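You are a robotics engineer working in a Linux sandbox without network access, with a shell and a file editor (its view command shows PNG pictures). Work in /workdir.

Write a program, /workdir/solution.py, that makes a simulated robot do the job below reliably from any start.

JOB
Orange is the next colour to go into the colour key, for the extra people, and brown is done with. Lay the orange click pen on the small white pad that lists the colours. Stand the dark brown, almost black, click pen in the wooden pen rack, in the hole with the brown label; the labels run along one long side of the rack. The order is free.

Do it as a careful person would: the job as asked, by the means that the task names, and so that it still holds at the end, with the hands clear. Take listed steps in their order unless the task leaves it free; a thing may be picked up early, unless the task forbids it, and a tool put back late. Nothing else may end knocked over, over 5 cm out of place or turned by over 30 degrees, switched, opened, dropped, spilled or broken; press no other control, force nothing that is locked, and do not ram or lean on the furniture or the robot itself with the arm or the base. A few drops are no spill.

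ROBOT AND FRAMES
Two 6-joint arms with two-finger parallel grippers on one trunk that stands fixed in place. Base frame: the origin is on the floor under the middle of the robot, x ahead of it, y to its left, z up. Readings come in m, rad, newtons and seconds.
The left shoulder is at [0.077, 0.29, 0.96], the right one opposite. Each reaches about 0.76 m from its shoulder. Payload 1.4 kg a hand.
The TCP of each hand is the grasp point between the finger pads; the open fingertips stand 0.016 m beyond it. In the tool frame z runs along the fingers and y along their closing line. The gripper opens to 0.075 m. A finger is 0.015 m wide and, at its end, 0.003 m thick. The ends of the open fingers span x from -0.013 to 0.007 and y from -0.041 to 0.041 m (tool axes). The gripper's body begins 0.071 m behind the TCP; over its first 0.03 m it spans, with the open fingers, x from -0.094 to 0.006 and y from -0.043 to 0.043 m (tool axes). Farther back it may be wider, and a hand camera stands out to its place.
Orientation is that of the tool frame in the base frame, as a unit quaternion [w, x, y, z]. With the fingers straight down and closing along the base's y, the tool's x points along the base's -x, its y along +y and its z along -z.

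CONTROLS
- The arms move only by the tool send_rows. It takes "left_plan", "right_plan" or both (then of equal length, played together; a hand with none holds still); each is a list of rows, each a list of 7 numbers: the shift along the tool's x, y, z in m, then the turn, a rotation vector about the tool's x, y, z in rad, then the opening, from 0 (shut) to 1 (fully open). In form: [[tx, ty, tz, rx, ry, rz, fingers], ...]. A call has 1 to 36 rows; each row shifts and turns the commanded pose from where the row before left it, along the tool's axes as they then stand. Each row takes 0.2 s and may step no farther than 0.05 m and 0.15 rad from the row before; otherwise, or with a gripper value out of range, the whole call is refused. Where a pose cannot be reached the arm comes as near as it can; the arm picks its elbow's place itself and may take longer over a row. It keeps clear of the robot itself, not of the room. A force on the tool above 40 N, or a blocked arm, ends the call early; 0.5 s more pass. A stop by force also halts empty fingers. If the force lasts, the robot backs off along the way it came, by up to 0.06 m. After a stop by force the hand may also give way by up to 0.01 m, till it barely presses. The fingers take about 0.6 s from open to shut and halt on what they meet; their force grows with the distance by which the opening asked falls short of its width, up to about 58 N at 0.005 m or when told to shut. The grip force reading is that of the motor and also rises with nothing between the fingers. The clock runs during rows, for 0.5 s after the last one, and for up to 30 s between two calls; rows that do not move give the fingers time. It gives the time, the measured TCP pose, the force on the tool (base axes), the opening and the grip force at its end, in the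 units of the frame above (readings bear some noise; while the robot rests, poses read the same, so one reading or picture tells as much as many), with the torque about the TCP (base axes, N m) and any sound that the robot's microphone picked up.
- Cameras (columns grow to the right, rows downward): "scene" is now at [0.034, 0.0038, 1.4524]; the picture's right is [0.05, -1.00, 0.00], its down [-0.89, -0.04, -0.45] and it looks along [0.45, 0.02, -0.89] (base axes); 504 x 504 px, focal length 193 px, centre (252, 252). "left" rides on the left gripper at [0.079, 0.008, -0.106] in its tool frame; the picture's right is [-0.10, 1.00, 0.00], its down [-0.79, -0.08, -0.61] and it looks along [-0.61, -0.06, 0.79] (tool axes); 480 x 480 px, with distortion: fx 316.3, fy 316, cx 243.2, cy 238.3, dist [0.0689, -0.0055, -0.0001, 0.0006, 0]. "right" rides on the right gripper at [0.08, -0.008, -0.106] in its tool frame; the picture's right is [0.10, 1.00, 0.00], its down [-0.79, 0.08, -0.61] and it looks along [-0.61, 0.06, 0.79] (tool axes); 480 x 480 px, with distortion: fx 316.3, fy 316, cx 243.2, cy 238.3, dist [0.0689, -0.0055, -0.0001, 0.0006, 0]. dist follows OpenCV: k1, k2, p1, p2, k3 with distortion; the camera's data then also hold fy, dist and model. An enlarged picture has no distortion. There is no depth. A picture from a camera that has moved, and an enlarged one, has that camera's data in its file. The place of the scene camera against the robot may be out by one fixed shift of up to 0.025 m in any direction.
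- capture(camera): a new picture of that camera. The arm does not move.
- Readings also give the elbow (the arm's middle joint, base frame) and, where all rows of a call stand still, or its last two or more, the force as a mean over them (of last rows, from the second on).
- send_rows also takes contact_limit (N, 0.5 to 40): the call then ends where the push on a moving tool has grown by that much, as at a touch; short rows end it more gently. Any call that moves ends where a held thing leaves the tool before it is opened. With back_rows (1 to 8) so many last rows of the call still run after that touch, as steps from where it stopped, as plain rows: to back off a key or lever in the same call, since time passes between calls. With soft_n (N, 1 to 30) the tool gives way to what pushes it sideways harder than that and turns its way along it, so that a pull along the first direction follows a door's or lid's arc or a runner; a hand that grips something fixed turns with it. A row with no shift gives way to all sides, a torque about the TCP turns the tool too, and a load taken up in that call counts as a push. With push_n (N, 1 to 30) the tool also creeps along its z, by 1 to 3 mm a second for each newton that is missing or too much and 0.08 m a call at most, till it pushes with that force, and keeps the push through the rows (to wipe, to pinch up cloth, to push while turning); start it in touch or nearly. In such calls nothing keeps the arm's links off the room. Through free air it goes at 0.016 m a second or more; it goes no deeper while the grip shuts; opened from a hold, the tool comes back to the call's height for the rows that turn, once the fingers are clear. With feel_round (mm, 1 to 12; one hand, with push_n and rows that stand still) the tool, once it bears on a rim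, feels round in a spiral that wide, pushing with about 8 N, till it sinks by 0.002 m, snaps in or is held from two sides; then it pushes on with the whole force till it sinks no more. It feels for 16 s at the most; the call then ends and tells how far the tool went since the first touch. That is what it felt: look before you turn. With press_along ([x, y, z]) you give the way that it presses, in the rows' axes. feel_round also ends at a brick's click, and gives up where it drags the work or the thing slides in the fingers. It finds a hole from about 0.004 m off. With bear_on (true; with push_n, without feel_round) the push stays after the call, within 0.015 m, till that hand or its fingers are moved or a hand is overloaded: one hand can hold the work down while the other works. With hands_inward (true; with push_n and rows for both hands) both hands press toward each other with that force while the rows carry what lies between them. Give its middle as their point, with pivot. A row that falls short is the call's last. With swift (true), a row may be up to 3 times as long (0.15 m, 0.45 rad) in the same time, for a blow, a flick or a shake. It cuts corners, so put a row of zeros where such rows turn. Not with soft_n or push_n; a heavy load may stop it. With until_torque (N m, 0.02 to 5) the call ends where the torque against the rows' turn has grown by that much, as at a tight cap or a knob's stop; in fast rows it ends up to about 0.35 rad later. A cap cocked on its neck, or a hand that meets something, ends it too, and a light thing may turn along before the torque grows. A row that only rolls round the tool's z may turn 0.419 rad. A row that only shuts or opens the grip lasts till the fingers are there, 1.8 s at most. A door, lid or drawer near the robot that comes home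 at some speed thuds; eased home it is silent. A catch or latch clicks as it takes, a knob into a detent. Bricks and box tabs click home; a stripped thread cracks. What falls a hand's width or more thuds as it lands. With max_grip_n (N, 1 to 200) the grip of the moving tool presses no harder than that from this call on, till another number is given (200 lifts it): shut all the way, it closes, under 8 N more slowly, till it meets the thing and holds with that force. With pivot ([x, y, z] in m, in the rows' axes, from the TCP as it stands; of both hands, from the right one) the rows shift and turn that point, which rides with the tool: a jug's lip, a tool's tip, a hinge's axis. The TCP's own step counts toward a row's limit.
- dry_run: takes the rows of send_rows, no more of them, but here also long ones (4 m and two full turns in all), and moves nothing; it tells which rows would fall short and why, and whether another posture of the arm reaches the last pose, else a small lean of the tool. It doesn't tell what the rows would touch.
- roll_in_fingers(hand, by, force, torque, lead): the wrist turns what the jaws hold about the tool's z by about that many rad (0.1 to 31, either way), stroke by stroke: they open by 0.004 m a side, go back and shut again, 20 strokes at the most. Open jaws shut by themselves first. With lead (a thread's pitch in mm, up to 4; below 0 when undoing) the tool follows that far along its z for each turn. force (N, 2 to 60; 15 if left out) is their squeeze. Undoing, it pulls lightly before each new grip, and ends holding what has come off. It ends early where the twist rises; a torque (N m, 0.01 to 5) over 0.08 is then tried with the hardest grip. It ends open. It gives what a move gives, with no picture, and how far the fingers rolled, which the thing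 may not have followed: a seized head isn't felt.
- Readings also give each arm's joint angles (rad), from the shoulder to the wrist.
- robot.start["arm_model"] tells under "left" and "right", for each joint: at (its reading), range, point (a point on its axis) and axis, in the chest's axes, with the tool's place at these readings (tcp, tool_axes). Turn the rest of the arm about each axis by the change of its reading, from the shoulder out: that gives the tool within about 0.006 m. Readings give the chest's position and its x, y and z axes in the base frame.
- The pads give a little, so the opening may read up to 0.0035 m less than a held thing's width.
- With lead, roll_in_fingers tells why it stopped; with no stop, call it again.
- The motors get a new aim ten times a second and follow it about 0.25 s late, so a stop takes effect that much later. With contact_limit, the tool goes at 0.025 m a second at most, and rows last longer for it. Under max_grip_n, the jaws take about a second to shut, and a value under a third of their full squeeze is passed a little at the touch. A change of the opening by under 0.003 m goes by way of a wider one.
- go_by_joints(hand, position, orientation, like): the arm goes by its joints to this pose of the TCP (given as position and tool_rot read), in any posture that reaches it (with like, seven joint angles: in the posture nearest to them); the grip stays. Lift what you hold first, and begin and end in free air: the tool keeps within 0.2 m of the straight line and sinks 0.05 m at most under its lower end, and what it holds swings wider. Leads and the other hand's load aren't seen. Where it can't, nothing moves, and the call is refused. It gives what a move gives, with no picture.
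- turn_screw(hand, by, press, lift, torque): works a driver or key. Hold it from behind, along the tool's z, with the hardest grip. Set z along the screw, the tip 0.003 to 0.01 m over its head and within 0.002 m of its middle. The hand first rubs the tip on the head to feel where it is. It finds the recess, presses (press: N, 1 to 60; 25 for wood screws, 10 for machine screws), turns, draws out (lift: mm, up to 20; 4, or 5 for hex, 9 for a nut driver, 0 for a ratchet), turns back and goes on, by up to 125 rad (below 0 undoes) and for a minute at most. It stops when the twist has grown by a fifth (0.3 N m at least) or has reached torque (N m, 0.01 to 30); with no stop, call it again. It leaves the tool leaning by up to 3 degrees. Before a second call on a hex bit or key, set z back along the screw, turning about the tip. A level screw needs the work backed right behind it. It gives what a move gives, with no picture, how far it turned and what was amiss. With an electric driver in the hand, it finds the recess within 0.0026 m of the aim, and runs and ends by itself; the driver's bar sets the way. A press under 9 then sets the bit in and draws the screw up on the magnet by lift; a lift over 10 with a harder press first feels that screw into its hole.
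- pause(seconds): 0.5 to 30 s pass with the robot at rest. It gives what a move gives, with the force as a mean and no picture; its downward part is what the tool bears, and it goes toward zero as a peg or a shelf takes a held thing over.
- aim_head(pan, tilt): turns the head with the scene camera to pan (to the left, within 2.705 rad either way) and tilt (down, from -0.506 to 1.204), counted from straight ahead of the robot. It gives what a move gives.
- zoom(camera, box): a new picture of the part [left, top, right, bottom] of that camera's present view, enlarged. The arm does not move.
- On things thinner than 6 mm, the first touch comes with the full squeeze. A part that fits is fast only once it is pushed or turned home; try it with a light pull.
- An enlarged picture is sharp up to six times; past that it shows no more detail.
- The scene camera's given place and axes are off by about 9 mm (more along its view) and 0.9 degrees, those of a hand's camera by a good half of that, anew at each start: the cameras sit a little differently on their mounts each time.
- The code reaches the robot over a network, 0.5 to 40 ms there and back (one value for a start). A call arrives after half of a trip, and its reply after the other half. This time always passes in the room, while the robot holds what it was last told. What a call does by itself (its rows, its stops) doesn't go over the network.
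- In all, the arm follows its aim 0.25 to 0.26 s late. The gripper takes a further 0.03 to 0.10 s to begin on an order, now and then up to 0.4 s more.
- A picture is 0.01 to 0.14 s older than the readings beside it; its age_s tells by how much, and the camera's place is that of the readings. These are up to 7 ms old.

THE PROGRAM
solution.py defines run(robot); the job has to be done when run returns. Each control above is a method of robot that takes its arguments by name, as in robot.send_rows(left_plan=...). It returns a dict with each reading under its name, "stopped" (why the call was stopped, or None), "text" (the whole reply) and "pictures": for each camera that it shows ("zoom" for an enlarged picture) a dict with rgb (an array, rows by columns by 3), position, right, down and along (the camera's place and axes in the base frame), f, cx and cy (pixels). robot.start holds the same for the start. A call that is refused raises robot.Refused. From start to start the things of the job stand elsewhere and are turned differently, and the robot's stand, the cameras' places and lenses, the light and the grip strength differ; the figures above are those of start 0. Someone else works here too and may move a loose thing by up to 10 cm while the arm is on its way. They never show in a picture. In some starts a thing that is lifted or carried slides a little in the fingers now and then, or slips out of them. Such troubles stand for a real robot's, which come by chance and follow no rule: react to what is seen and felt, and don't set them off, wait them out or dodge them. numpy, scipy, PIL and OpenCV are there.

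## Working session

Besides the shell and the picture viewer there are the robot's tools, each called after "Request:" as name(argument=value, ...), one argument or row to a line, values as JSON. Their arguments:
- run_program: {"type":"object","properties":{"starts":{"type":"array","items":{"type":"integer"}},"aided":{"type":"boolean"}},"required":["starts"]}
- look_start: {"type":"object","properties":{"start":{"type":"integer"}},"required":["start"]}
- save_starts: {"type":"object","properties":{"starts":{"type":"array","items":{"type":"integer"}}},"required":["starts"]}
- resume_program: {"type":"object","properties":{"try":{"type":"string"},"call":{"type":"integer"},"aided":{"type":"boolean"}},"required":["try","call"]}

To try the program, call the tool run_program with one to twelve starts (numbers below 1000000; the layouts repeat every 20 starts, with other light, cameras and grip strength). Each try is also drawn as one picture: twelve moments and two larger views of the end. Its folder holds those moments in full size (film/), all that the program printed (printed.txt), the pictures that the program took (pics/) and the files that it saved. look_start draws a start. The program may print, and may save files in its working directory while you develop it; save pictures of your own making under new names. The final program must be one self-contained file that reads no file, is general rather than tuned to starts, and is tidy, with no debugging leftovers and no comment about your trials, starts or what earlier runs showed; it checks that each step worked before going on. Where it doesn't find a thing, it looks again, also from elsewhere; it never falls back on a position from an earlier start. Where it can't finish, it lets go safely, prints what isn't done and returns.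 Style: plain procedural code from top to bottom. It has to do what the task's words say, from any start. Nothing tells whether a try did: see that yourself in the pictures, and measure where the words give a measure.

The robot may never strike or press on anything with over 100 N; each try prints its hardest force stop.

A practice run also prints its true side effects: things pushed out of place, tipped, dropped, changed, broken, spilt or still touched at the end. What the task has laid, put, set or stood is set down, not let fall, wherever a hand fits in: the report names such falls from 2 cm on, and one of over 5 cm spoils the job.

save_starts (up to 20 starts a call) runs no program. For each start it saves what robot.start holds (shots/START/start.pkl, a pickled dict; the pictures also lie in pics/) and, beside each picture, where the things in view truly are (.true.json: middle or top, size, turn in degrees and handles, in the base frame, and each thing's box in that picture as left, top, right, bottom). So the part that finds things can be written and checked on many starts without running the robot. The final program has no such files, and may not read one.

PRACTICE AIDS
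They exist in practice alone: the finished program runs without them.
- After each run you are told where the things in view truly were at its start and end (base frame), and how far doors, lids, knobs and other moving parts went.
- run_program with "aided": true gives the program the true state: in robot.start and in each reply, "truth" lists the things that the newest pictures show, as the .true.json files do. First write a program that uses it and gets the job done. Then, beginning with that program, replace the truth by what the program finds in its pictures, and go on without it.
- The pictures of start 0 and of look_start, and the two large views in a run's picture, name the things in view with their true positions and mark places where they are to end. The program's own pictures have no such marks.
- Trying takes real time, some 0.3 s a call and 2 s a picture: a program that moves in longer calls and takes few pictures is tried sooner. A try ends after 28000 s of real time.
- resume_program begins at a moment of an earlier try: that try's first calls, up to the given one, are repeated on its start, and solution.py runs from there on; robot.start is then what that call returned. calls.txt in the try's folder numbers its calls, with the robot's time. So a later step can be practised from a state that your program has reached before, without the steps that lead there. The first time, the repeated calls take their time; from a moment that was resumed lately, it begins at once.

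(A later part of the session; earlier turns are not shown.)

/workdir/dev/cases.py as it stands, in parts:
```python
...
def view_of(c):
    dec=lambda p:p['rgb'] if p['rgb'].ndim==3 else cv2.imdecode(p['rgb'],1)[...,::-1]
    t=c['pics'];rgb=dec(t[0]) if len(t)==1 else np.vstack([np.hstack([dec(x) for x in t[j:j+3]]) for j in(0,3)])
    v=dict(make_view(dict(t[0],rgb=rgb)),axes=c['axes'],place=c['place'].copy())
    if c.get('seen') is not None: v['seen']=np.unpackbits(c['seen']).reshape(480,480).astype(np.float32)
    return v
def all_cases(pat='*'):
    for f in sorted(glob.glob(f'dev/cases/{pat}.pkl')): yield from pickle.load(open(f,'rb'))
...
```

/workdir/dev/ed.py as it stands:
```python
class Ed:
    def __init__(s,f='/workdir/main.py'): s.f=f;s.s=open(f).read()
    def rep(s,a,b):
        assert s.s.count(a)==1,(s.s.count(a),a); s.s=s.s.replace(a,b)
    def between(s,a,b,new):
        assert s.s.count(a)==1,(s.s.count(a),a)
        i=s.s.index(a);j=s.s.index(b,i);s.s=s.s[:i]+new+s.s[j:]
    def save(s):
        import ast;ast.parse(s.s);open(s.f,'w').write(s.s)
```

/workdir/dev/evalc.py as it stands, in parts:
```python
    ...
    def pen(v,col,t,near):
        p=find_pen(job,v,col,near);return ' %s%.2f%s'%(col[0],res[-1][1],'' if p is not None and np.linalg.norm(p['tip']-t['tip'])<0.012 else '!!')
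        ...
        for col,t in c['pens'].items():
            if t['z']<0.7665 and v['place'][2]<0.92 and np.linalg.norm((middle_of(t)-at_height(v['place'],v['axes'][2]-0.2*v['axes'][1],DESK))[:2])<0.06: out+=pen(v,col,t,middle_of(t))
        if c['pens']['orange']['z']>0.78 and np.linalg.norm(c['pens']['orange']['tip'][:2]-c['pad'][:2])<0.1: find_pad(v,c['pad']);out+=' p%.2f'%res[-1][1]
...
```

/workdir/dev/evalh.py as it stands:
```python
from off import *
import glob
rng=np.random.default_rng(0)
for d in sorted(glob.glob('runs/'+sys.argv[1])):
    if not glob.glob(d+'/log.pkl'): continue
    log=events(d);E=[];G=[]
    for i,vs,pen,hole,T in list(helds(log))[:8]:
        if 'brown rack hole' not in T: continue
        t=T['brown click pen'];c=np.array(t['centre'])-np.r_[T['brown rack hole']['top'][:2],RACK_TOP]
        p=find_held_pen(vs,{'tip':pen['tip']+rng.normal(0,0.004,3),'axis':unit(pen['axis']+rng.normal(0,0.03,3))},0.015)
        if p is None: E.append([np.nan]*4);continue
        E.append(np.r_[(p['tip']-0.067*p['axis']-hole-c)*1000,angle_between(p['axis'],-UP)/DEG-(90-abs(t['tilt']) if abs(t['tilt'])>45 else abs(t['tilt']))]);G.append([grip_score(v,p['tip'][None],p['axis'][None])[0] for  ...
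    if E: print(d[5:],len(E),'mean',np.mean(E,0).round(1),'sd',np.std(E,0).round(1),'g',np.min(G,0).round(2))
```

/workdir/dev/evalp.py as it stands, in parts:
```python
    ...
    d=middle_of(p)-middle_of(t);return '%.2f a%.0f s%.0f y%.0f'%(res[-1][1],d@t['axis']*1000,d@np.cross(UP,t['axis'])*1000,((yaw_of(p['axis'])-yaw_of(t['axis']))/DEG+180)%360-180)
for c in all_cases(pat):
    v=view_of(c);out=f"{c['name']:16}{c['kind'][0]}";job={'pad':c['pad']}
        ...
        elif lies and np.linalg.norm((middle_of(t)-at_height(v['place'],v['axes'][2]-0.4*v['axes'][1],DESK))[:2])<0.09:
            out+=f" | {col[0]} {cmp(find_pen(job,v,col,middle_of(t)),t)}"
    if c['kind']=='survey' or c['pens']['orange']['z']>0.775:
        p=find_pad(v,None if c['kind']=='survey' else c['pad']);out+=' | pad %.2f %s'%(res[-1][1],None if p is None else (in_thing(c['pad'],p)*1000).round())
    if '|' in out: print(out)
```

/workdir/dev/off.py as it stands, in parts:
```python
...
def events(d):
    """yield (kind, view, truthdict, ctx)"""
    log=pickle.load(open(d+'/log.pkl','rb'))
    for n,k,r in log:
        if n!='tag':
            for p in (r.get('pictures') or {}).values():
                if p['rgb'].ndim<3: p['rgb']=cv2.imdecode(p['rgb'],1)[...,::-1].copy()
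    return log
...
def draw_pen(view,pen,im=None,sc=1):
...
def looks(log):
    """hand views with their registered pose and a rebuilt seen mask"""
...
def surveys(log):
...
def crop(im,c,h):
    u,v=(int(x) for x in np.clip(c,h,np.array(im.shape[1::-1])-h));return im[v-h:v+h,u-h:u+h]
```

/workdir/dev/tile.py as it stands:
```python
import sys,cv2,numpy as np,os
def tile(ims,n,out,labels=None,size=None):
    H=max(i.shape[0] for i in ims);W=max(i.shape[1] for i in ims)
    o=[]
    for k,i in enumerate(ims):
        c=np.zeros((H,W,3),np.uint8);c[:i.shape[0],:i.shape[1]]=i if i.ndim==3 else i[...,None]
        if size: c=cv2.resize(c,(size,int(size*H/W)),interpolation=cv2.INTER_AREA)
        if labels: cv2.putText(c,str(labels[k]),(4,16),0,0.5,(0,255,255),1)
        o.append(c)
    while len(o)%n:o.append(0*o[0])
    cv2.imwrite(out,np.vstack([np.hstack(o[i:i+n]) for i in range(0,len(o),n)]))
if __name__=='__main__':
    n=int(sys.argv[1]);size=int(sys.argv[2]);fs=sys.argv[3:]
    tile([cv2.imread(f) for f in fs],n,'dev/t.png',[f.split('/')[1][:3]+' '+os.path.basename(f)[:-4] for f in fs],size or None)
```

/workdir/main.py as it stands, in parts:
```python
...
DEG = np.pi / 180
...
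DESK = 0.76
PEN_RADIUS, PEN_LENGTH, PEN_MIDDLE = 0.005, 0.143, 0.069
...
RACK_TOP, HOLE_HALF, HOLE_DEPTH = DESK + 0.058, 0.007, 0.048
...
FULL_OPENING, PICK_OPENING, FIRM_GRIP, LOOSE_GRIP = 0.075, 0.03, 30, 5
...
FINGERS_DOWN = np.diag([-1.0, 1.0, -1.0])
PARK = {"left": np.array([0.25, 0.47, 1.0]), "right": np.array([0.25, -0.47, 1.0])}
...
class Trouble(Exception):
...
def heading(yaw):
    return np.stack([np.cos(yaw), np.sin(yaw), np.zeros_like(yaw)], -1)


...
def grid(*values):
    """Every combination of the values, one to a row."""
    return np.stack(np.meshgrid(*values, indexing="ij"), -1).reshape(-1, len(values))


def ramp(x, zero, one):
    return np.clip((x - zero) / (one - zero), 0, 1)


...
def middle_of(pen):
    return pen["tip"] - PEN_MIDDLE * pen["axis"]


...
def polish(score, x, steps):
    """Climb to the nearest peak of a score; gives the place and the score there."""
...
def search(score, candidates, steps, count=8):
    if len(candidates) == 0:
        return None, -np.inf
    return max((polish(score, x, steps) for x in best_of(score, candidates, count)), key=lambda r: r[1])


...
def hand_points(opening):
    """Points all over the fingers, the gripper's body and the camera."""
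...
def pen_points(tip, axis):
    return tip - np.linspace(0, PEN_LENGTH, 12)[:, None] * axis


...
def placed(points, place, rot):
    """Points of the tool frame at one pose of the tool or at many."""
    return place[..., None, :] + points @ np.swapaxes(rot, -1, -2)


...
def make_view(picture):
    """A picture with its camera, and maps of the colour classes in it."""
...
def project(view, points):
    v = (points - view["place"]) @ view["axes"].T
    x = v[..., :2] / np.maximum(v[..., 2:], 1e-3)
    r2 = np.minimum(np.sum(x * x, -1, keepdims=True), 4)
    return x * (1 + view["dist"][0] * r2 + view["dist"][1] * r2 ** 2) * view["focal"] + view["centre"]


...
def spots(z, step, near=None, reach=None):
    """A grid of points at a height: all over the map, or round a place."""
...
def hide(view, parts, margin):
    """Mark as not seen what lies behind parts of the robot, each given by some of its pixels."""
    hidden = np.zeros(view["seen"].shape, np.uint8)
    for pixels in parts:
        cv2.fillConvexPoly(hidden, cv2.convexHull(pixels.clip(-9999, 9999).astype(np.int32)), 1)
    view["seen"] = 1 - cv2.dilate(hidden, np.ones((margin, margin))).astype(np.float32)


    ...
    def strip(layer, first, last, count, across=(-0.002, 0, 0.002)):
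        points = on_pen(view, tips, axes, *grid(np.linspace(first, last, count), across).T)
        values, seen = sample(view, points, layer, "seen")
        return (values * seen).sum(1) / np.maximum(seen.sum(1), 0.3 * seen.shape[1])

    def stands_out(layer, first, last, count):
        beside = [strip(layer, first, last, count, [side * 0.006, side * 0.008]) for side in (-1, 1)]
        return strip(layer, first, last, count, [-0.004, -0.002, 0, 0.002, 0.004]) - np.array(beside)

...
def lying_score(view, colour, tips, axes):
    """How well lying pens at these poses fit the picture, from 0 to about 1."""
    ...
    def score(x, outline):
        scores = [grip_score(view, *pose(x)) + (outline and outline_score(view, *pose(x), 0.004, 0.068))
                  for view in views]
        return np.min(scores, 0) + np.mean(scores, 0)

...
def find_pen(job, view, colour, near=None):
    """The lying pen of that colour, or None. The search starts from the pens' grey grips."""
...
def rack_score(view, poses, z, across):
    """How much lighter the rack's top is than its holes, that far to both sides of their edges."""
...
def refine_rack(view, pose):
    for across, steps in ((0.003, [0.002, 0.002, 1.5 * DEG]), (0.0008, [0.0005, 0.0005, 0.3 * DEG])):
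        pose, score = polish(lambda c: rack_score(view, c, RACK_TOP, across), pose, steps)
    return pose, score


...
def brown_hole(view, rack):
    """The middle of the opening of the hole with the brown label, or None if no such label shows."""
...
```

```bash
cd /workdir; awk '$1>=48 && $1<=72' runs/015_start13/trace.txt | grep -v find_pad | grep -v 'find_pen orange' | cut -c1-150; awk '$1>=62 && $1<=80' runs/015_start12/trace.txt | grep -v watch_from_side| cut -c1-150; cat > /tmp/v.py <<'EOF'
from off import *
import re
ims=[]
log=events('runs/015_start13');k=list(surveys(log))[1][3];pen=k[6]['brown']
for i,v,T in looks(log):
    if 50<i<60:
        ims.append(draw_pen(v,pen));ims.append((v['dark']*255*(0.5+0.5*v['seen'])).astype(np.uint8));print(i,lying_score(v,'brown',pen['tip'][None],pen['axis'][None]))
ims=ims[-2:]
L=[e for e in events('runs/015_start12') if e[0]!='tag'];i=int(re.search(r'(\d+) TROUBLE',open('runs/015_start12/trace.txt').read())[1])
ims.append(L[i][2]['pictures']['zoom']['rgb'][...,::-1]);tile(ims,3,'dev/t.png')
EOF
dev/py /tmp/v.py
```

```text
49 look left sure=True shift[-2.9  5.9  0.5] twist[0.3 3.  3.1] at[365.6 203.  961.8]
51 look right sure=True shift[-4.7 -5.7 -5.9] twist[-1.  -1.1 -2.4] at[ 323.7 -151.2  857.9]
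51 find_pen brown [ 249.1 -175.9  765. ] -3.8 0.45
51 TROUBLE the brown pen is not where it was
59 find_pen brown [ 330. -154.  765.] -41.8 0.8
59 survey rack [366.2 114.6] 134.2 hole [0.3752 0.1052 0.818 ]
59 plan_move brown right f+1 lean20 s80 deep0.0 roll0 
61 look left sure=True shift[-2.8  6.   0.4] twist[0.  2.9 2.9] at[371.  201.6 967.3]
63 look right sure=True shift[-5.  -5.8 -5.7] twist[-1.1 -1.2 -2.6] at[ 318.7 -144.2  857.5]
63 find_pen brown None 
63 TROUBLE the brown pen is not where it was
71 find_pen brown [ 330. -154.  765.] -41.8 0.8
71 survey rack [366.2 114.6] 134.2 hole [0.3752 0.1052 0.818 ]
71 plan_move brown right f+1 lean20 s80 deep0.0 roll0 
62 watch_from_head 1.08 [350.7  79.4 818. ]
63 measure_held_pen tip[-10.    6.6  40.5] tilt[-5.  -1.2] err[ 0.9 -1.   2.2] g[0.83, 0.73] f+1 lean19 s84 deep-0.0 shift[-25.3 -31.3  -4.2]
66 settle miss[ 1.4 -0.2 -0.1] [-0.1 -0.  -0.2]
67 watch_from_head 0.27 [352.5  77.7 818. ]
68 measure_held_pen tip[1.3 0.9 7.8] tilt[0.9 0.2] err[-0.8  0.7  0.8] g[0.83, 0.9] f+1 lean19 s86 deep-0.0 shift[-25.1 -32.1  -4.2]
69 glide miss[-1.2 -1.3 -0.2] F[-1.8, 0.2, 1.6]
70 TROUBLE the brown label is not where it was
73 look right sure=True shift[-20.3 -30.5  -0.3] twist[-1.5  3.3 -3.6] at[ 368.9 -124.1  860.4]
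75 look right sure=True shift[-21.  -31.6  -0.3] twist[-1.4  3.3 -3.5] at[ 367.6 -127.3  793.6]
76 glide miss[-1.6  0.9  3.3] F[-4.7, -1.6, 3.5]
77 touch_down miss[-1.6  1.4  2.5] F[-3.4, -1.4, 4.3]
78 set_grip 0.022 w0.0223 f0.1 at[ 363.8 -124.9  776.5]
51 [0.3017]
```

View /workdir/dev/t.png

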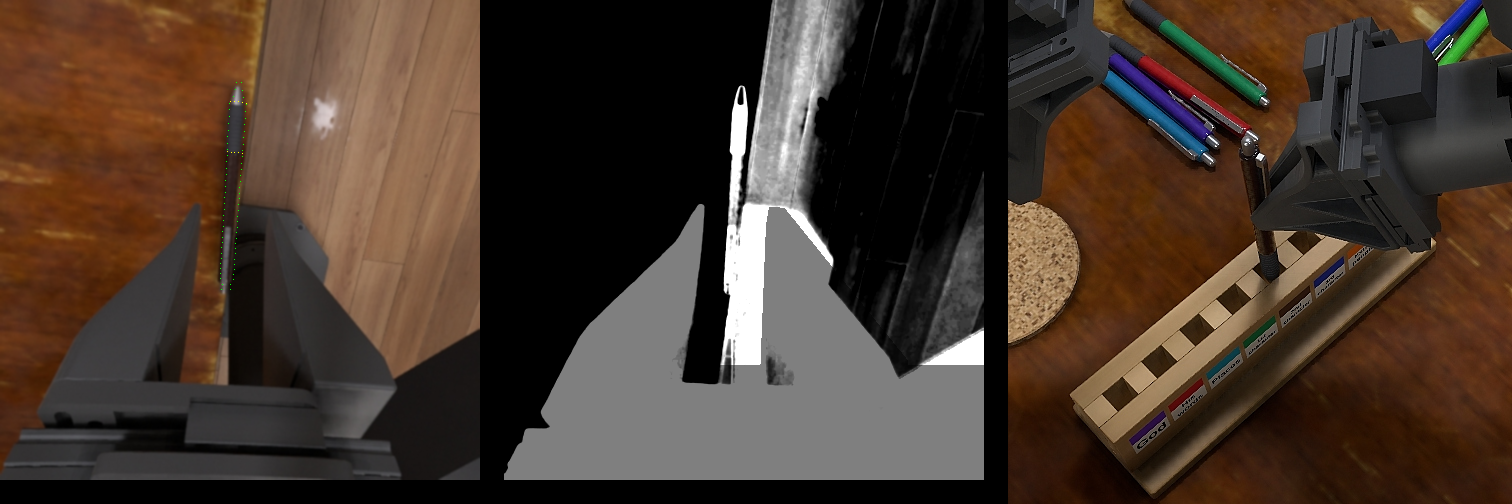

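```bash
cd /workdir; cat > /tmp/e1.py <<'EOF'
from ed import Ed
e=Ed()
e.between('''    grip = stands_out("dark", 0.014, 0.040, 6)''','''    joint = ''','''    grip = np.maximum(stands_out("dark", 0.014, 0.040, 6), stands_out("grey", 0.014, 0.040, 6))
    if colour == "orange":
        barrel = stands_out("orange", 0.043, 0.091, 10)
    else:
        darker = ramp(-stands_out("light", 0.043, 0.091, 8), 0.15, 0.65) * strip("plain", 0.043, 0.091, 8)
        barrel = np.maximum(stands_out("plain", 0.043, 0.130, 12), darker)
    grip, barrel = ([0.8, 0.2] @ np.sort(sides, 0) for sides in (grip, barrel))
''')
e.between('def refine_rack(view, pose):','def find_rack','''def refine_rack(view, pose):
    """The rack's best pose near the given one, and its score."""
    rough = polish(lambda c: rack_score(view, c, RACK_TOP, 0.003), pose, [0.002, 0.002, 1.5 * DEG])[0]
    return search(lambda c: rack_score(view, c, RACK_TOP, 0.0008), np.array([pose, rough]), [0.0005, 0.0005, 0.3 * DEG])


''')
e.save()
EOF
dev/py /tmp/e1.py; dev/py dev/cases.py; cat > /tmp/w.py <<'EOF'
from off import *
log=events('runs/015_start12');k=list(surveys(log))[1][3];L=[e for e in log if e[0]!='tag']
for i in (62,67,70):
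    v=dict(make_view(L[i][2]['pictures']['zoom']),axes=k[1],place=k[2]);r,sc=refine_rack(v,k[3]);print(sc,(r-k[3])*1000,brown_hole(v,r))
EOF
dev/py /tmp/w.py; cat > /tmp/x.py <<'EOF'
import sys,re
s=open('dev/evalp.py').read().replace("for c in all_cases(pat):","for c in [c for p in sys.argv[1:] for c in [x for x in all_cases(p) if x['kind']=='survey'][:1]+[x for x in all_cases(p) if x['kind']=='look'][:12]]:").replace("    if '|' in out: print(out)","    if '| b' in out: print(out,flush=True)")
exec(s)
EOF
(timeout 550 dev/py /tmp/x.py 015_start13 015_start12 014_start9 > /tmp/a.txt & timeout 550 dev/py /tmp/x.py 015_start14 015_start11 014_start7 >/tmp/b.txt; wait); cat /tmp/a.txt /tmp/b.txt | cut -c1-125
```

```text
1.077399 [0.0313 0.1875 1.309 ] [0.3524 0.0777 0.818 ]
0.8796061 [0.0937 0.2188 3.2725] [0.3525 0.0777 0.818 ]
0.77231133 [0.     0.1875 2.2907] [0.3524 0.0777 0.818 ]
015_start13:13  s | o 0.78 a-1 s1 y-0 false 0.17 | b 0.80 a3 s-3 y0 false 0.46 | pad 0.91 [-0.  0.]
015_start13:18  l | o 0.71 a-0 s1 y0 | b 0.62 a2 s-1 y-1
015_start13:27  l | o 0.79 a0 s1 y-1 | b 0.71 a3 s-3 y-0
015_start13:30  l | o 0.62 a1 s1 y0 | b NONE(0.35)
015_start13:51  l | b 0.53 a3 s-2 y-1
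015_start12:13  s | o 0.69 a3 s-1 y0 false 0.17 | b 0.79 a1 s-0 y-0 false 0.43 | pad 0.97 [0. 0.]
015_start12:52  l | b 0.73 a1 s-0 y-0
015_start12:56  l | b 0.72 a1 s-0 y-0
014_start9:13   s | o 0.61 a2 s-0 y2 false 0.14 | b 0.72 a0 s1 y0 false 0.36 | pad 0.83 [-0. -0.]
014_start9:53   l | b 0.76 a1 s0 y1
014_start9:57   l | b 0.77 a0 s0 y1
014_start9:78   l | b 0.74 a2 s0 y-0
015_start14:13  s | o 0.74 a2 s-1 y1 false 0.13 | b 0.76 a0 s1 y-1 false 0.45 | pad 0.77 [0. 0.]
015_start14:18  l | b 0.75 a1 s1 y-1
015_start14:51  l | b 0.80 a2 s0 y0
015_start14:55  l | b 0.80 a0 s1 y-1
015_start14:76  l | b 0.74 a1 s-0 y1
015_start11:13  s | o 0.71 a3 s-1 y-0 false 0.17 | b 0.79 a1 s-0 y0 false 0.42 | pad 0.89 [0. 0.]
015_start11:50  l | b 0.72 a0 s0 y-1
015_start11:54  l | b 0.73 a1 s0 y-0
015_start11:75  l | b 0.75 a-0 s2 y-1
014_start7:13   s | o 0.62 a2 s-1 y-0 false 0.14 | b 0.77 a1 s-0 y-1 false 0.33 | pad 1.00 [-0. -0.]
014_start7:49   l | b 0.76 a1 s-1 y-0
014_start7:53   l | b 0.69 a1 s-1 y-1
014_start7:75   l | b 0.82 a1 s1 y-0
```

```bash
cd /workdir; cat > /tmp/e1.py <<'EOF'
from ed import Ed
e=Ed()
e.rep('''    return search(lambda c: rack_score(view, c, RACK_TOP, 0.0008), np.array([pose, rough]), [0.0005, 0.0005, 0.3 * DEG])
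''','''    offsets = grid(*[np.arange(-3, 4) * 0.001] * 2, [0])
    return search(lambda c: rack_score(view, c, RACK_TOP, 0.0008), np.r_[pose + offsets, rough + offsets],
                  [0.0005, 0.0005, 0.3 * DEG], count=3)
''')
e.rep('''    """The lying pen of that colour, or None. The search starts from the pens' grey grips."""
    points = spots(DESK + PEN_RADIUS, 0.003, near, 0.18)
''','''    """The lying pen of that colour, or None. The search starts from the grey grips, anywhere or near a place."""
    points = spots(DESK + PEN_RADIUS, 0.003, near, 0.07)
''')
e.rep('''(0.3 if colour == "orange" else 0.45)''','''(0.55 if colour == "brown" and near is None else 0.3)''')
e.rep('''find_pen(job, view, colour, middle_of(expected))''','''find_pen(job, view, colour, expected["tip"] - 0.027 * expected["axis"])''')
e.save()
EOF
dev/py /tmp/e1.py; sed -i "s/find_pen(job,v,col,middle_of(t))/find_pen(job,v,col,t['tip']-0.027*t['axis'])/" dev/evalp.py; sed -i "s/pen(v,col,t,middle_of(t))/pen(v,col,t,t['tip']-0.027*t['axis'])/" dev/evalc.py; cat > /tmp/v.py <<'EOF'
from cases import *
o=main.search;res=[]
def spy(*a,**k): res.append(o(*a,**k));return res[-1]
main.search=spy;ims=[]
for p in ('015_start13','015_start14','015_start11'):
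    c=next(all_cases(p));v=view_of(c);t=c['pens']['brown']
    hide(v,[project(v,placed(hand_points(FULL_OPENING),PARK[h],FINGERS_DOWN)) for h in PARK],61)
    w=dict(v,grey=v['grey'].copy())
    for q in project(v,pen_points(t['tip'],t['axis'])): cv2.circle(w['grey'],tuple(int(x) for x in q),20,0,-1)
    find_pen({'pad':None},w,'brown');x,s=res[-1];ax=heading(x[2]);pen={'tip':np.r_[x[:2],0.765]+0.027*ax,'axis':ax};print(x,s)
    ims.append(crop(draw_pen(v,pen),project(v,middle_of(pen)),150))
tile(ims,3,'dev/t.png')
EOF
dev/py /tmp/v.py
```

```text
[0.7666 0.4133 0.7325] 0.46239991545677195
[0.3909 0.058  5.5087] 0.4518303146399558
[0.752  0.4087 0.7205] 0.420266069918871
```

```bash
cd /workdir; ls; wc -l main.py; cat dev/build.sh
```

```text
dev
main.py
pics
runs
shots
solution.py
start0
1312 main.py
#!/bin/sh
cd /workdir; cat main.py $1 dev/instr.py dev/rec.py > solution.py; python3 -c "import ast;ast.parse(open('solution.py').read())"
```

```bash
cd /workdir; sed -n 1,420p main.py
```

```text
"""Lay the orange pen on the colour key pad and stand the brown pen in the rack.

The head camera makes a map of the desk. The hand cameras find their true pose in that
map from the wood grain, which takes out the error of the arms' readings. Both the head
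camera and the left hand's camera watch the brown pen on its way into the hole.
"""
from contextlib import suppress

import cv2
import numpy as np
from scipy.optimize import least_squares
from scipy.spatial.transform import Rotation

UP = np.array([0.0, 0.0, 1.0])
DEG = np.pi / 180

# Sizes of the things, in m. Places along a pen are counted from its tip.
DESK = 0.76
PEN_RADIUS, PEN_LENGTH, PEN_MIDDLE = 0.005, 0.143, 0.069
PAD_HALF, PAD_THICKNESS = np.array([0.0745, 0.0525]), 0.007
RACK_HALF, RACK_FOOT_HALF = np.array([0.11, 0.019]), np.array([0.11, 0.036])
RACK_TOP, HOLE_HALF, HOLE_DEPTH = DESK + 0.058, 0.007, 0.048
HOLES = (np.arange(8) - 3.5) * 0.026

# The hand, in its tool frame, and the arm.
FULL_OPENING, PICK_OPENING, FIRM_GRIP, LOOSE_GRIP = 0.075, 0.03, 30, 5
PINCH = np.array([0.0005, 0.0, 0.0115])
FINGERTIP_CORNER, FINGERTIP_SPAN = np.array([0.005, 0.0, 0.016]), 0.080
FINGERS_DOWN = np.diag([-1.0, 1.0, -1.0])
PARK = {"left": np.array([0.25, 0.47, 1.0]), "right": np.array([0.25, -0.47, 1.0])}
LOOKOUTS = np.array([[0.26, 0.34, 0.96], [0.37, 0.22, 0.93], [0.25, 0.10, 0.96]])
TRUNK_FRONT, TRUNK_TOP = 0.178, 0.89
JOINTS = [0, 1, 3, 4, 5, 6]
STICTION = np.array([0.005, 0.020, 0.018, 0.009, 0.005, 0.005])
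DITHER = STICTION * [1, 1, -1, 1, 1, 1]
HOVER, CARRY, SKIM = 0.08, 0.04, 0.014

# What it costs a plan to lay a pen down on the way and take it anew; a barely reachable pose costs 3.
DETOUR_COST = 1.5

# The map of the desk: one cell is a millimetre, rows run along x and columns along y.
CELL, MAP_ORIGIN, MAP_SHAPE = 0.001, np.array([0.10, -0.60]), (800, 1200)


class Trouble(Exception):
    """A step did not work out, and the job has to go on from a fresh look at the desk."""


# ---------------------------------------------------------------- geometry

def unit(v):
    return v / np.linalg.norm(v, axis=-1, keepdims=True)


def heading(yaw):
    return np.stack([np.cos(yaw), np.sin(yaw), np.zeros_like(yaw)], -1)


def yaw_of(v):
    return np.arctan2(v[..., 1], v[..., 0])


def angle_between(a, b):
    return np.arccos(np.clip(np.sum(unit(a) * unit(b), -1), -1, 1))


def about(axis, angle):
    """Rotation matrices about the x (0), y (1) or z (2) axis."""
    i, j = (axis + 1) % 3, (axis + 2) % 3
    m = np.zeros(np.shape(angle) + (3, 3))
    m[..., axis, axis] = 1
    m[..., i, i] = m[..., j, j] = np.cos(angle)
    m[..., j, i] = np.sin(angle)
    m[..., i, j] = -np.sin(angle)
    return m


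def rotated(rot, v):
    return (rot @ np.asarray(v)[..., None])[..., 0]


def rotvec(rot):
    return Rotation.from_matrix(rot).as_rotvec()


def matrix(vector):
    return Rotation.from_rotvec(vector).as_matrix()


def grid(*values):
    """Every combination of the values, one to a row."""
    return np.stack(np.meshgrid(*values, indexing="ij"), -1).reshape(-1, len(values))


def ramp(x, zero, one):
    return np.clip((x - zero) / (one - zero), 0, 1)


def pen_frame(axis, back):
    """A pen's frame: x towards its tip, z towards the side from which the hand holds it."""
    axis, back = np.broadcast_arrays(unit(axis), back)
    side = unit(np.cross(back, axis))
    return np.stack([axis, side, np.cross(axis, side)], -1)


def middle_of(pen):
    return pen["tip"] - PEN_MIDDLE * pen["axis"]


def on_thing(pose, local, z):
    """Points given in the frame of a thing at (x, y, yaw), for one pose or for many."""
    x, y, yaw = (pose[..., i, None] for i in range(3))
    u, v = local[:, 0], local[:, 1]
    return np.stack(np.broadcast_arrays(x + u * np.cos(yaw) - v * np.sin(yaw),
                                        y + u * np.sin(yaw) + v * np.cos(yaw), z), -1)


def in_thing(pose, points):
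    """The x and y of points in the frame of a thing at (x, y, yaw)."""
    return (points[..., :2] - pose[:2]) @ about(2, pose[2])[:2, :2]


def best_of(score, candidates, count=1):
    values = np.concatenate([score(candidates[i:i + 2000]) for i in range(0, len(candidates), 2000)])
    return candidates[np.argsort(-values)[:count]]


def polish(score, x, steps):
    """Climb to the nearest peak of a score; gives the place and the score there."""
    pattern = grid(*[[0, -1, 1]] * len(x)) * steps
    for scale in 0.5 ** np.arange(5):
        for _ in range(12):
            values = score(x + pattern * scale)
            k = values.argmax()
            x = x + pattern[k] * scale
            if k == 0:
                break
    return x, values[k]


def search(score, candidates, steps, count=8):
    if len(candidates) == 0:
        return None, -np.inf
    return max((polish(score, x, steps) for x in best_of(score, candidates, count)), key=lambda r: r[1])


# ---------------------------------------------------------------- arm model

def read_arm(start, hand):
    """The arm's link lengths and limits, and the state that is kept for it."""
    model, chest = start["arm_model"][hand], np.array(start["chest position"])
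    point, axis, at = np.array(model["point"]) + chest, np.array(model["axis"]), model["at"]
    sign = np.sign(axis[0, 2])
    out, fore = heading(sign * at[0]), point[4] - point[3]
    wrist = point[5] + axis[5] * ((point[6] - point[5]) @ axis[5])
    return {"name": hand, "sign": sign, "base": np.r_[point[0, :2], point[1, 2]],
            "shoulder": (point[1] - point[0]) @ out, "upper": np.linalg.norm(point[3] - point[1]),
            "fore": np.linalg.norm(fore), "bend": np.arctan2(fore @ out, fore[2]) - at[1] - at[3],
            "wrist": np.linalg.norm(wrist - point[4]),
            "tool": (model["tcp"] + chest - wrist) @ np.array(model["tool_axes"]),
            "limits": np.array(model["range"])[JOINTS].T,
            "sag": np.zeros(6), "opening": FULL_OPENING, "held": None,
            "shift": np.zeros(3), "twist": np.eye(3), "eye": None}


def forward(arm, q):
    """The TCP's place and rotation at these joint angles."""
    plane, pitch = about(2, arm["sign"] * q[..., 0]), q[..., 1:4].sum(-1)
    links = ((arm["upper"], q[..., 1]), (arm["fore"], q[..., 1] + q[..., 2] + arm["bend"]), (arm["wrist"], pitch))
    out = arm["shoulder"] + sum(length * np.sin(angle) for length, angle in links)
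    up = sum(length * np.cos(angle) for length, angle in links)
    rot = (plane @ about(1, pitch) @ about(0, arm["sign"] * (q[..., 4] - np.pi / 2))
           @ about(2, arm["sign"] * q[..., 5]))
    return arm["base"] + rotated(plane, np.stack([out, 0 * out, up], -1)) + rot @ arm["tool"], rot


def inverse(arm, place, rot):
    """Joint angles for a pose, and their least distance from a limit (below 0: out of reach)."""
    wrist = place - rot @ arm["tool"] - arm["base"]
    yaw = yaw_of(wrist)
    m = about(2, -yaw) @ rot
    pitch = np.arctan2(m[..., 0, 2], m[..., 2, 2]) % (2 * np.pi)
    out = np.hypot(wrist[..., 0], wrist[..., 1]) - arm["shoulder"] - arm["wrist"] * np.sin(pitch)
    up = wrist[..., 2] - arm["wrist"] * np.cos(pitch)
    cosine = (out ** 2 + up ** 2 - arm["upper"] ** 2 - arm["fore"] ** 2) / (2 * arm["upper"] * arm["fore"])
    fold = np.arccos(np.clip(cosine, -1, 1))
    lift = np.arctan2(out, up) - np.arctan2(arm["fore"] * np.sin(fold), arm["upper"] + arm["fore"] * np.cos(fold))
    elbow = fold - arm["bend"]
    q = np.stack([arm["sign"] * yaw, lift, elbow, pitch - lift - elbow,
                  np.pi / 2 - arm["sign"] * np.arcsin(np.clip(m[..., 1, 2], -1, 1)),
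                  arm["sign"] * np.arctan2(m[..., 1, 0], m[..., 1, 1])], -1)
    slack = np.minimum(q - arm["limits"][0], arm["limits"][1] - q).min(-1)
    return q, np.minimum(slack, (0.945 - cosine) * 2)


def slack_at(arm, place, rot):
    return inverse(arm, place - arm["shift"], rot)[1]


def joints_for(arm, place, rot):
    """Joint angles for a pose in the map. Near the limits the place goes before the rotation."""
    place, rot = place - arm["shift"], arm["twist"].T @ rot
    q = inverse(arm, place, rot)[0]
    low, high = arm["limits"][0] + [0.05, 0.05, 0.12, 0.05, 0.05, 0.05], arm["limits"][1] - 0.05
    if np.all((q > low) & (q < high)):
        return q

    def misfit(x):
        got_place, got_rot = forward(arm, x)
        return np.r_[(got_place - place) * 30, rotvec(got_rot @ rot.T)]

    return least_squares(misfit, np.clip(q, low + 0.01, high - 0.01), bounds=(low, high), xtol=1e-4).x


def pose_in_map(arm, place, rot):
    return place + arm["shift"], arm["twist"] @ rot


def read_pose(job, arm):
    w, x, y, z = job["reading"][arm["name"] + "_tool_rot"]
    return np.array(job["reading"][arm["name"] + "_position"]), Rotation.from_quat([x, y, z, w]).as_matrix()


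def tool_pose(job, arm):
    return pose_in_map(arm, *read_pose(job, arm))


def finger_corners(opening, side):
    inner = opening / 2
    return np.array([[x, side * y, z] for xs, ys, z in (((-0.004, 0.005), (inner, inner + 0.004), 0.016),
                                                       ((-0.06, 0.006), (inner, inner + 0.03), -0.055))
                     for x in xs for y in ys])


def hand_points(opening):
    """Points all over the fingers, the gripper's body and the camera."""
    corners = [finger_corners(opening, side) for side in (-1, 1)]
    fingers = [c[:4] + t * (c[4:] - c[:4]) for c in corners for t in np.linspace(0, 1, 5)]
    body = grid(np.linspace(-0.094, 0.006, 6), np.linspace(-0.05, 0.05, 6), [-0.071, -0.1])
    camera = grid([0.03, 0.065, 0.096], [-0.022, 0.022], [-0.092, -0.124])
    return np.concatenate(fingers + [body, camera])


def pen_points(tip, axis):
    return tip - np.linspace(0, PEN_LENGTH, 12)[:, None] * axis


def rack_gap(job, points):
    """How far points are from the rack and from a pen that stands in it."""
    if job["rack"] is None:
        return np.full(points.shape[:-1], np.inf)
    flat, gaps = np.abs(in_thing(job["rack"], points)), []
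    for half, top in ((RACK_HALF, RACK_TOP), (RACK_FOOT_HALF, DESK + 0.012)):
        outside = np.concatenate([flat - half, points[..., 2:] - top], -1)
        gaps.append(np.linalg.norm(np.maximum(outside, 0), axis=-1) + np.minimum(outside.max(-1), 0))
    if job["standing"] is not None:
        away = points - job["standing"]
        away[..., 2] = np.maximum(away[..., 2] - (PEN_LENGTH - HOLE_DEPTH), 0)
        gaps.append(np.linalg.norm(away, axis=-1) - 0.015)
    return np.min(gaps, 0)


def placed(points, place, rot):
    """Points of the tool frame at one pose of the tool or at many."""
    return place[..., None, :] + points @ np.swapaxes(rot, -1, -2)


# ---------------------------------------------------------------- motion

def call(job, control, **arguments):
    try:
        reply = getattr(job["robot"], control)(**arguments)
    except job["robot"].Refused as refusal:
        raise Trouble(f"{control} was refused ({refusal})") from refusal
    if "left_position" in reply:
        job["reading"] = reply
    return reply


def reset_command(job, arm):
    """Put the commanded pose where the hand is, or just above, so that later rows start from a known pose."""
    place, rot = read_pose(job, arm)
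    x, y, z, w = Rotation.from_matrix(rot).as_quat().tolist()
    for goal in place + [[0, 0, 0], [0, 0, 0.02], [0.015, 0, 0.04], [-0.015, 0, 0.04], [0, 0, 0]]:
        arm["q"] = inverse(arm, goal, rot)[0]
        with suppress(Trouble):
            call(job, "go_by_joints", hand=arm["name"], position=goal.tolist(), orientation=[w, x, y, z],
                 like=job["reading"][arm["name"] + "_joint angles"])
            return


def send(job, arm, path, stride=0.03):
    """Command the arm through a list of joint angles."""
    q, rows, reached = arm["q"], [], []
    place, rot = forward(arm, q)
    for goal in path:
        goal_place, goal_rot = forward(arm, goal)
        count = int(max(np.linalg.norm(goal_place - place) / stride, np.abs(goal - q).max() / 0.13,
                        np.linalg.norm(rotvec(rot.T @ goal_rot)) / 0.125)) + 1
        for q in np.linspace(q, goal, count + 1)[1:]:
            next_place, next_rot = forward(arm, q)
            rows.append([*(rot.T @ (next_place - place)).tolist(), *rotvec(rot.T @ next_rot).tolist(),
                         arm["opening"] / FULL_OPENING])
            reached.append(q)
            place, rot = next_place, next_rot
    for i in range(0, len(rows), 36):
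        reply = call(job, "send_rows", **{arm["name"] + "_plan": rows[i:i + 36]})
        if reply["stopped"] or "out of reach" in reply["text"]:
            reset_command(job, arm)
            raise Trouble(f"the {arm['name']} arm stopped: {reply['stopped'] or 'out of reach'}")
        arm["q"] = reached[i:i + 36][-1]


def set_grip(job, arm, opening, force=FIRM_GRIP):
    arm["opening"] = opening
    call(job, "send_rows", max_grip_n=force, **{arm["name"] + "_plan": [[0] * 6 + [opening / FULL_OPENING]]})


def holds_pen(job, arm):
    return arm["opening"] == 0 and 0.003 < job["reading"][arm["name"] + "_width"] < 0.016


def check_hold(job, arm):
    if not holds_pen(job, arm):
        raise Trouble("the pen is not between the fingers")


def line(arm, start, place, rot, step=0.02):
    """Joint angles along a straight line from the pose at start to a pose in the map."""
    goal = joints_for(arm, place, rot)
    first = pose_in_map(arm, *forward(arm, start))[0]
    count = int(max(np.linalg.norm(place - first) / step, np.abs(goal - start).max() / 0.1)) + 1
    share = np.linspace(0, 1, count + 1)[1:, None]
    rots = pose_in_map(arm, *forward(arm, start + share * (goal - start)))[1]
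    return [joints_for(arm, p, r) for p, r in zip(first + share * (place - first), rots)]


def shift_by(job, arm, offset, stride=0.015):
    place, rot = pose_in_map(arm, *forward(arm, arm["q"]))
    send(job, arm, line(arm, arm["q"], place + offset, rot), stride)


def travel(job, arm, place, rot):
    """Go to a pose in free air, no higher on the way than the desk and the rack call for."""
    points = hand_points(arm["opening"])
    if arm["held"] is not None:
        points = np.r_[points, pen_points(arm["held"]["tip"], arm["held"]["frame"][:, 0])]
    first, first_rot = pose_in_map(arm, *forward(arm, arm["q"]))

    def gaps(path):
        cloud = placed(points, *pose_in_map(arm, *forward(arm, np.array(path))))
        return np.c_[rack_gap(job, cloud).min(-1), cloud[..., 2].min(-1) - DESK - 0.01]

    wanted = np.minimum(gaps([arm["q"], joints_for(arm, place, rot)]).min(0) - 0.004, 0.025)
    options = []
    for rise in np.arange(0, 0.17, 0.02):
        path = line(arm, arm["q"], first + rise * UP, first_rot) if rise else [arm["q"]]
        if arm["held"] is None:
            goal = joints_for(arm, place + rise * UP, rot)
            path += list(np.linspace(path[-1], goal, int(np.abs(goal - path[-1]).max() / 0.1) + 2)[1:])
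        else:
            path += line(arm, path[-1], place + rise * UP, rot)
        path += line(arm, path[-1], place, rot) if rise else []
        options.append(((gaps(path) - wanted).min(), path))
        if options[-1][0] >= 0:
            break
    send(job, arm, max(options, key=lambda option: option[0])[1])


def settle(job, arm, place, rot, tolerance=0.0015):
    """Come to rest exactly at a near pose. A fading dither frees the joints from their friction."""
    goal = joints_for(arm, place, rot)
    for _ in range(3):
        aim = goal + arm["sag"]
        send(job, arm, [aim + DITHER * 1.5 * (1 - 0.07 * i) * (-1) ** i for i in range(10)] + [aim])
        miss = goal - inverse(arm, *read_pose(job, arm))[0]
        arm["sag"] = np.clip(arm["sag"] + 0.5 * miss, -STICTION, STICTION)
        if np.linalg.norm(read_pose(job, arm)[0] - forward(arm, goal)[0]) < tolerance:
            break


def glide(job, arm, place, rot):
    """Go slowly and straight to a near pose, with each joint's friction allowed for."""
    start = inverse(arm, *read_pose(job, arm))[0]
    path = line(arm, start, place, rot, step=0.004)
    lead = 0.65 * STICTION * np.clip((path[-1] - start) / (0.4 * STICTION), -1, 1)
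    send(job, arm, [q + arm["sag"] + lead for q in path])


def touch_down(job, arm, place, rot, surface):
    """Lower the hand till a fingertip rests lightly on the surface, and tell whether it got there."""
    tips = np.concatenate([finger_corners(max(arm["opening"], 2 * PEN_RADIUS), side)[:4] for side in (-1, 1)])

    def height(at, turned):
        return placed(tips, at, turned)[:, 2].min() - surface

    glide(job, arm, place - (height(place, rot) + 0.001) * UP, rot)
    gap = height(*tool_pose(job, arm))
    if 0.0008 < gap < 0.006:
        shift_by(job, arm, -min(gap + 0.0005, 0.003) * UP)
    return gap < 0.006


def park(job, arm):
    if np.linalg.norm(tool_pose(job, arm)[0] - PARK[arm["name"]]) > 0.05:
        travel(job, arm, PARK[arm["name"]] + arm["shift"], arm["twist"] @ FINGERS_DOWN)


# ---------------------------------------------------------------- pictures

def make_view(picture):
    """A picture with its camera, and maps of the colour classes in it."""
    u, _, v = np.linalg.svd(np.array([picture["right"], picture["down"], picture["along"]]))
    rgb = cv2.GaussianBlur(picture["rgb"].astype(np.float32), (0, 0), 0.7)
    r, g, b = np.moveaxis(rgb, -1, 0)
    wood = (b + 4 < 0.5 * (r + 4)) & (g < 0.8 * r)
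    r, g, b = np.moveaxis(rgb * np.float32(np.clip(100 / np.median(r[wood]), 0.7, 1.4) if wood.any() else 1), -1, 0)
    top = np.maximum(r, np.maximum(g, b))
    tint = (top - np.minimum(r, np.minimum(g, b))) / (top + 12)
    plain = ramp(tint, 0.48, 0.32)
```

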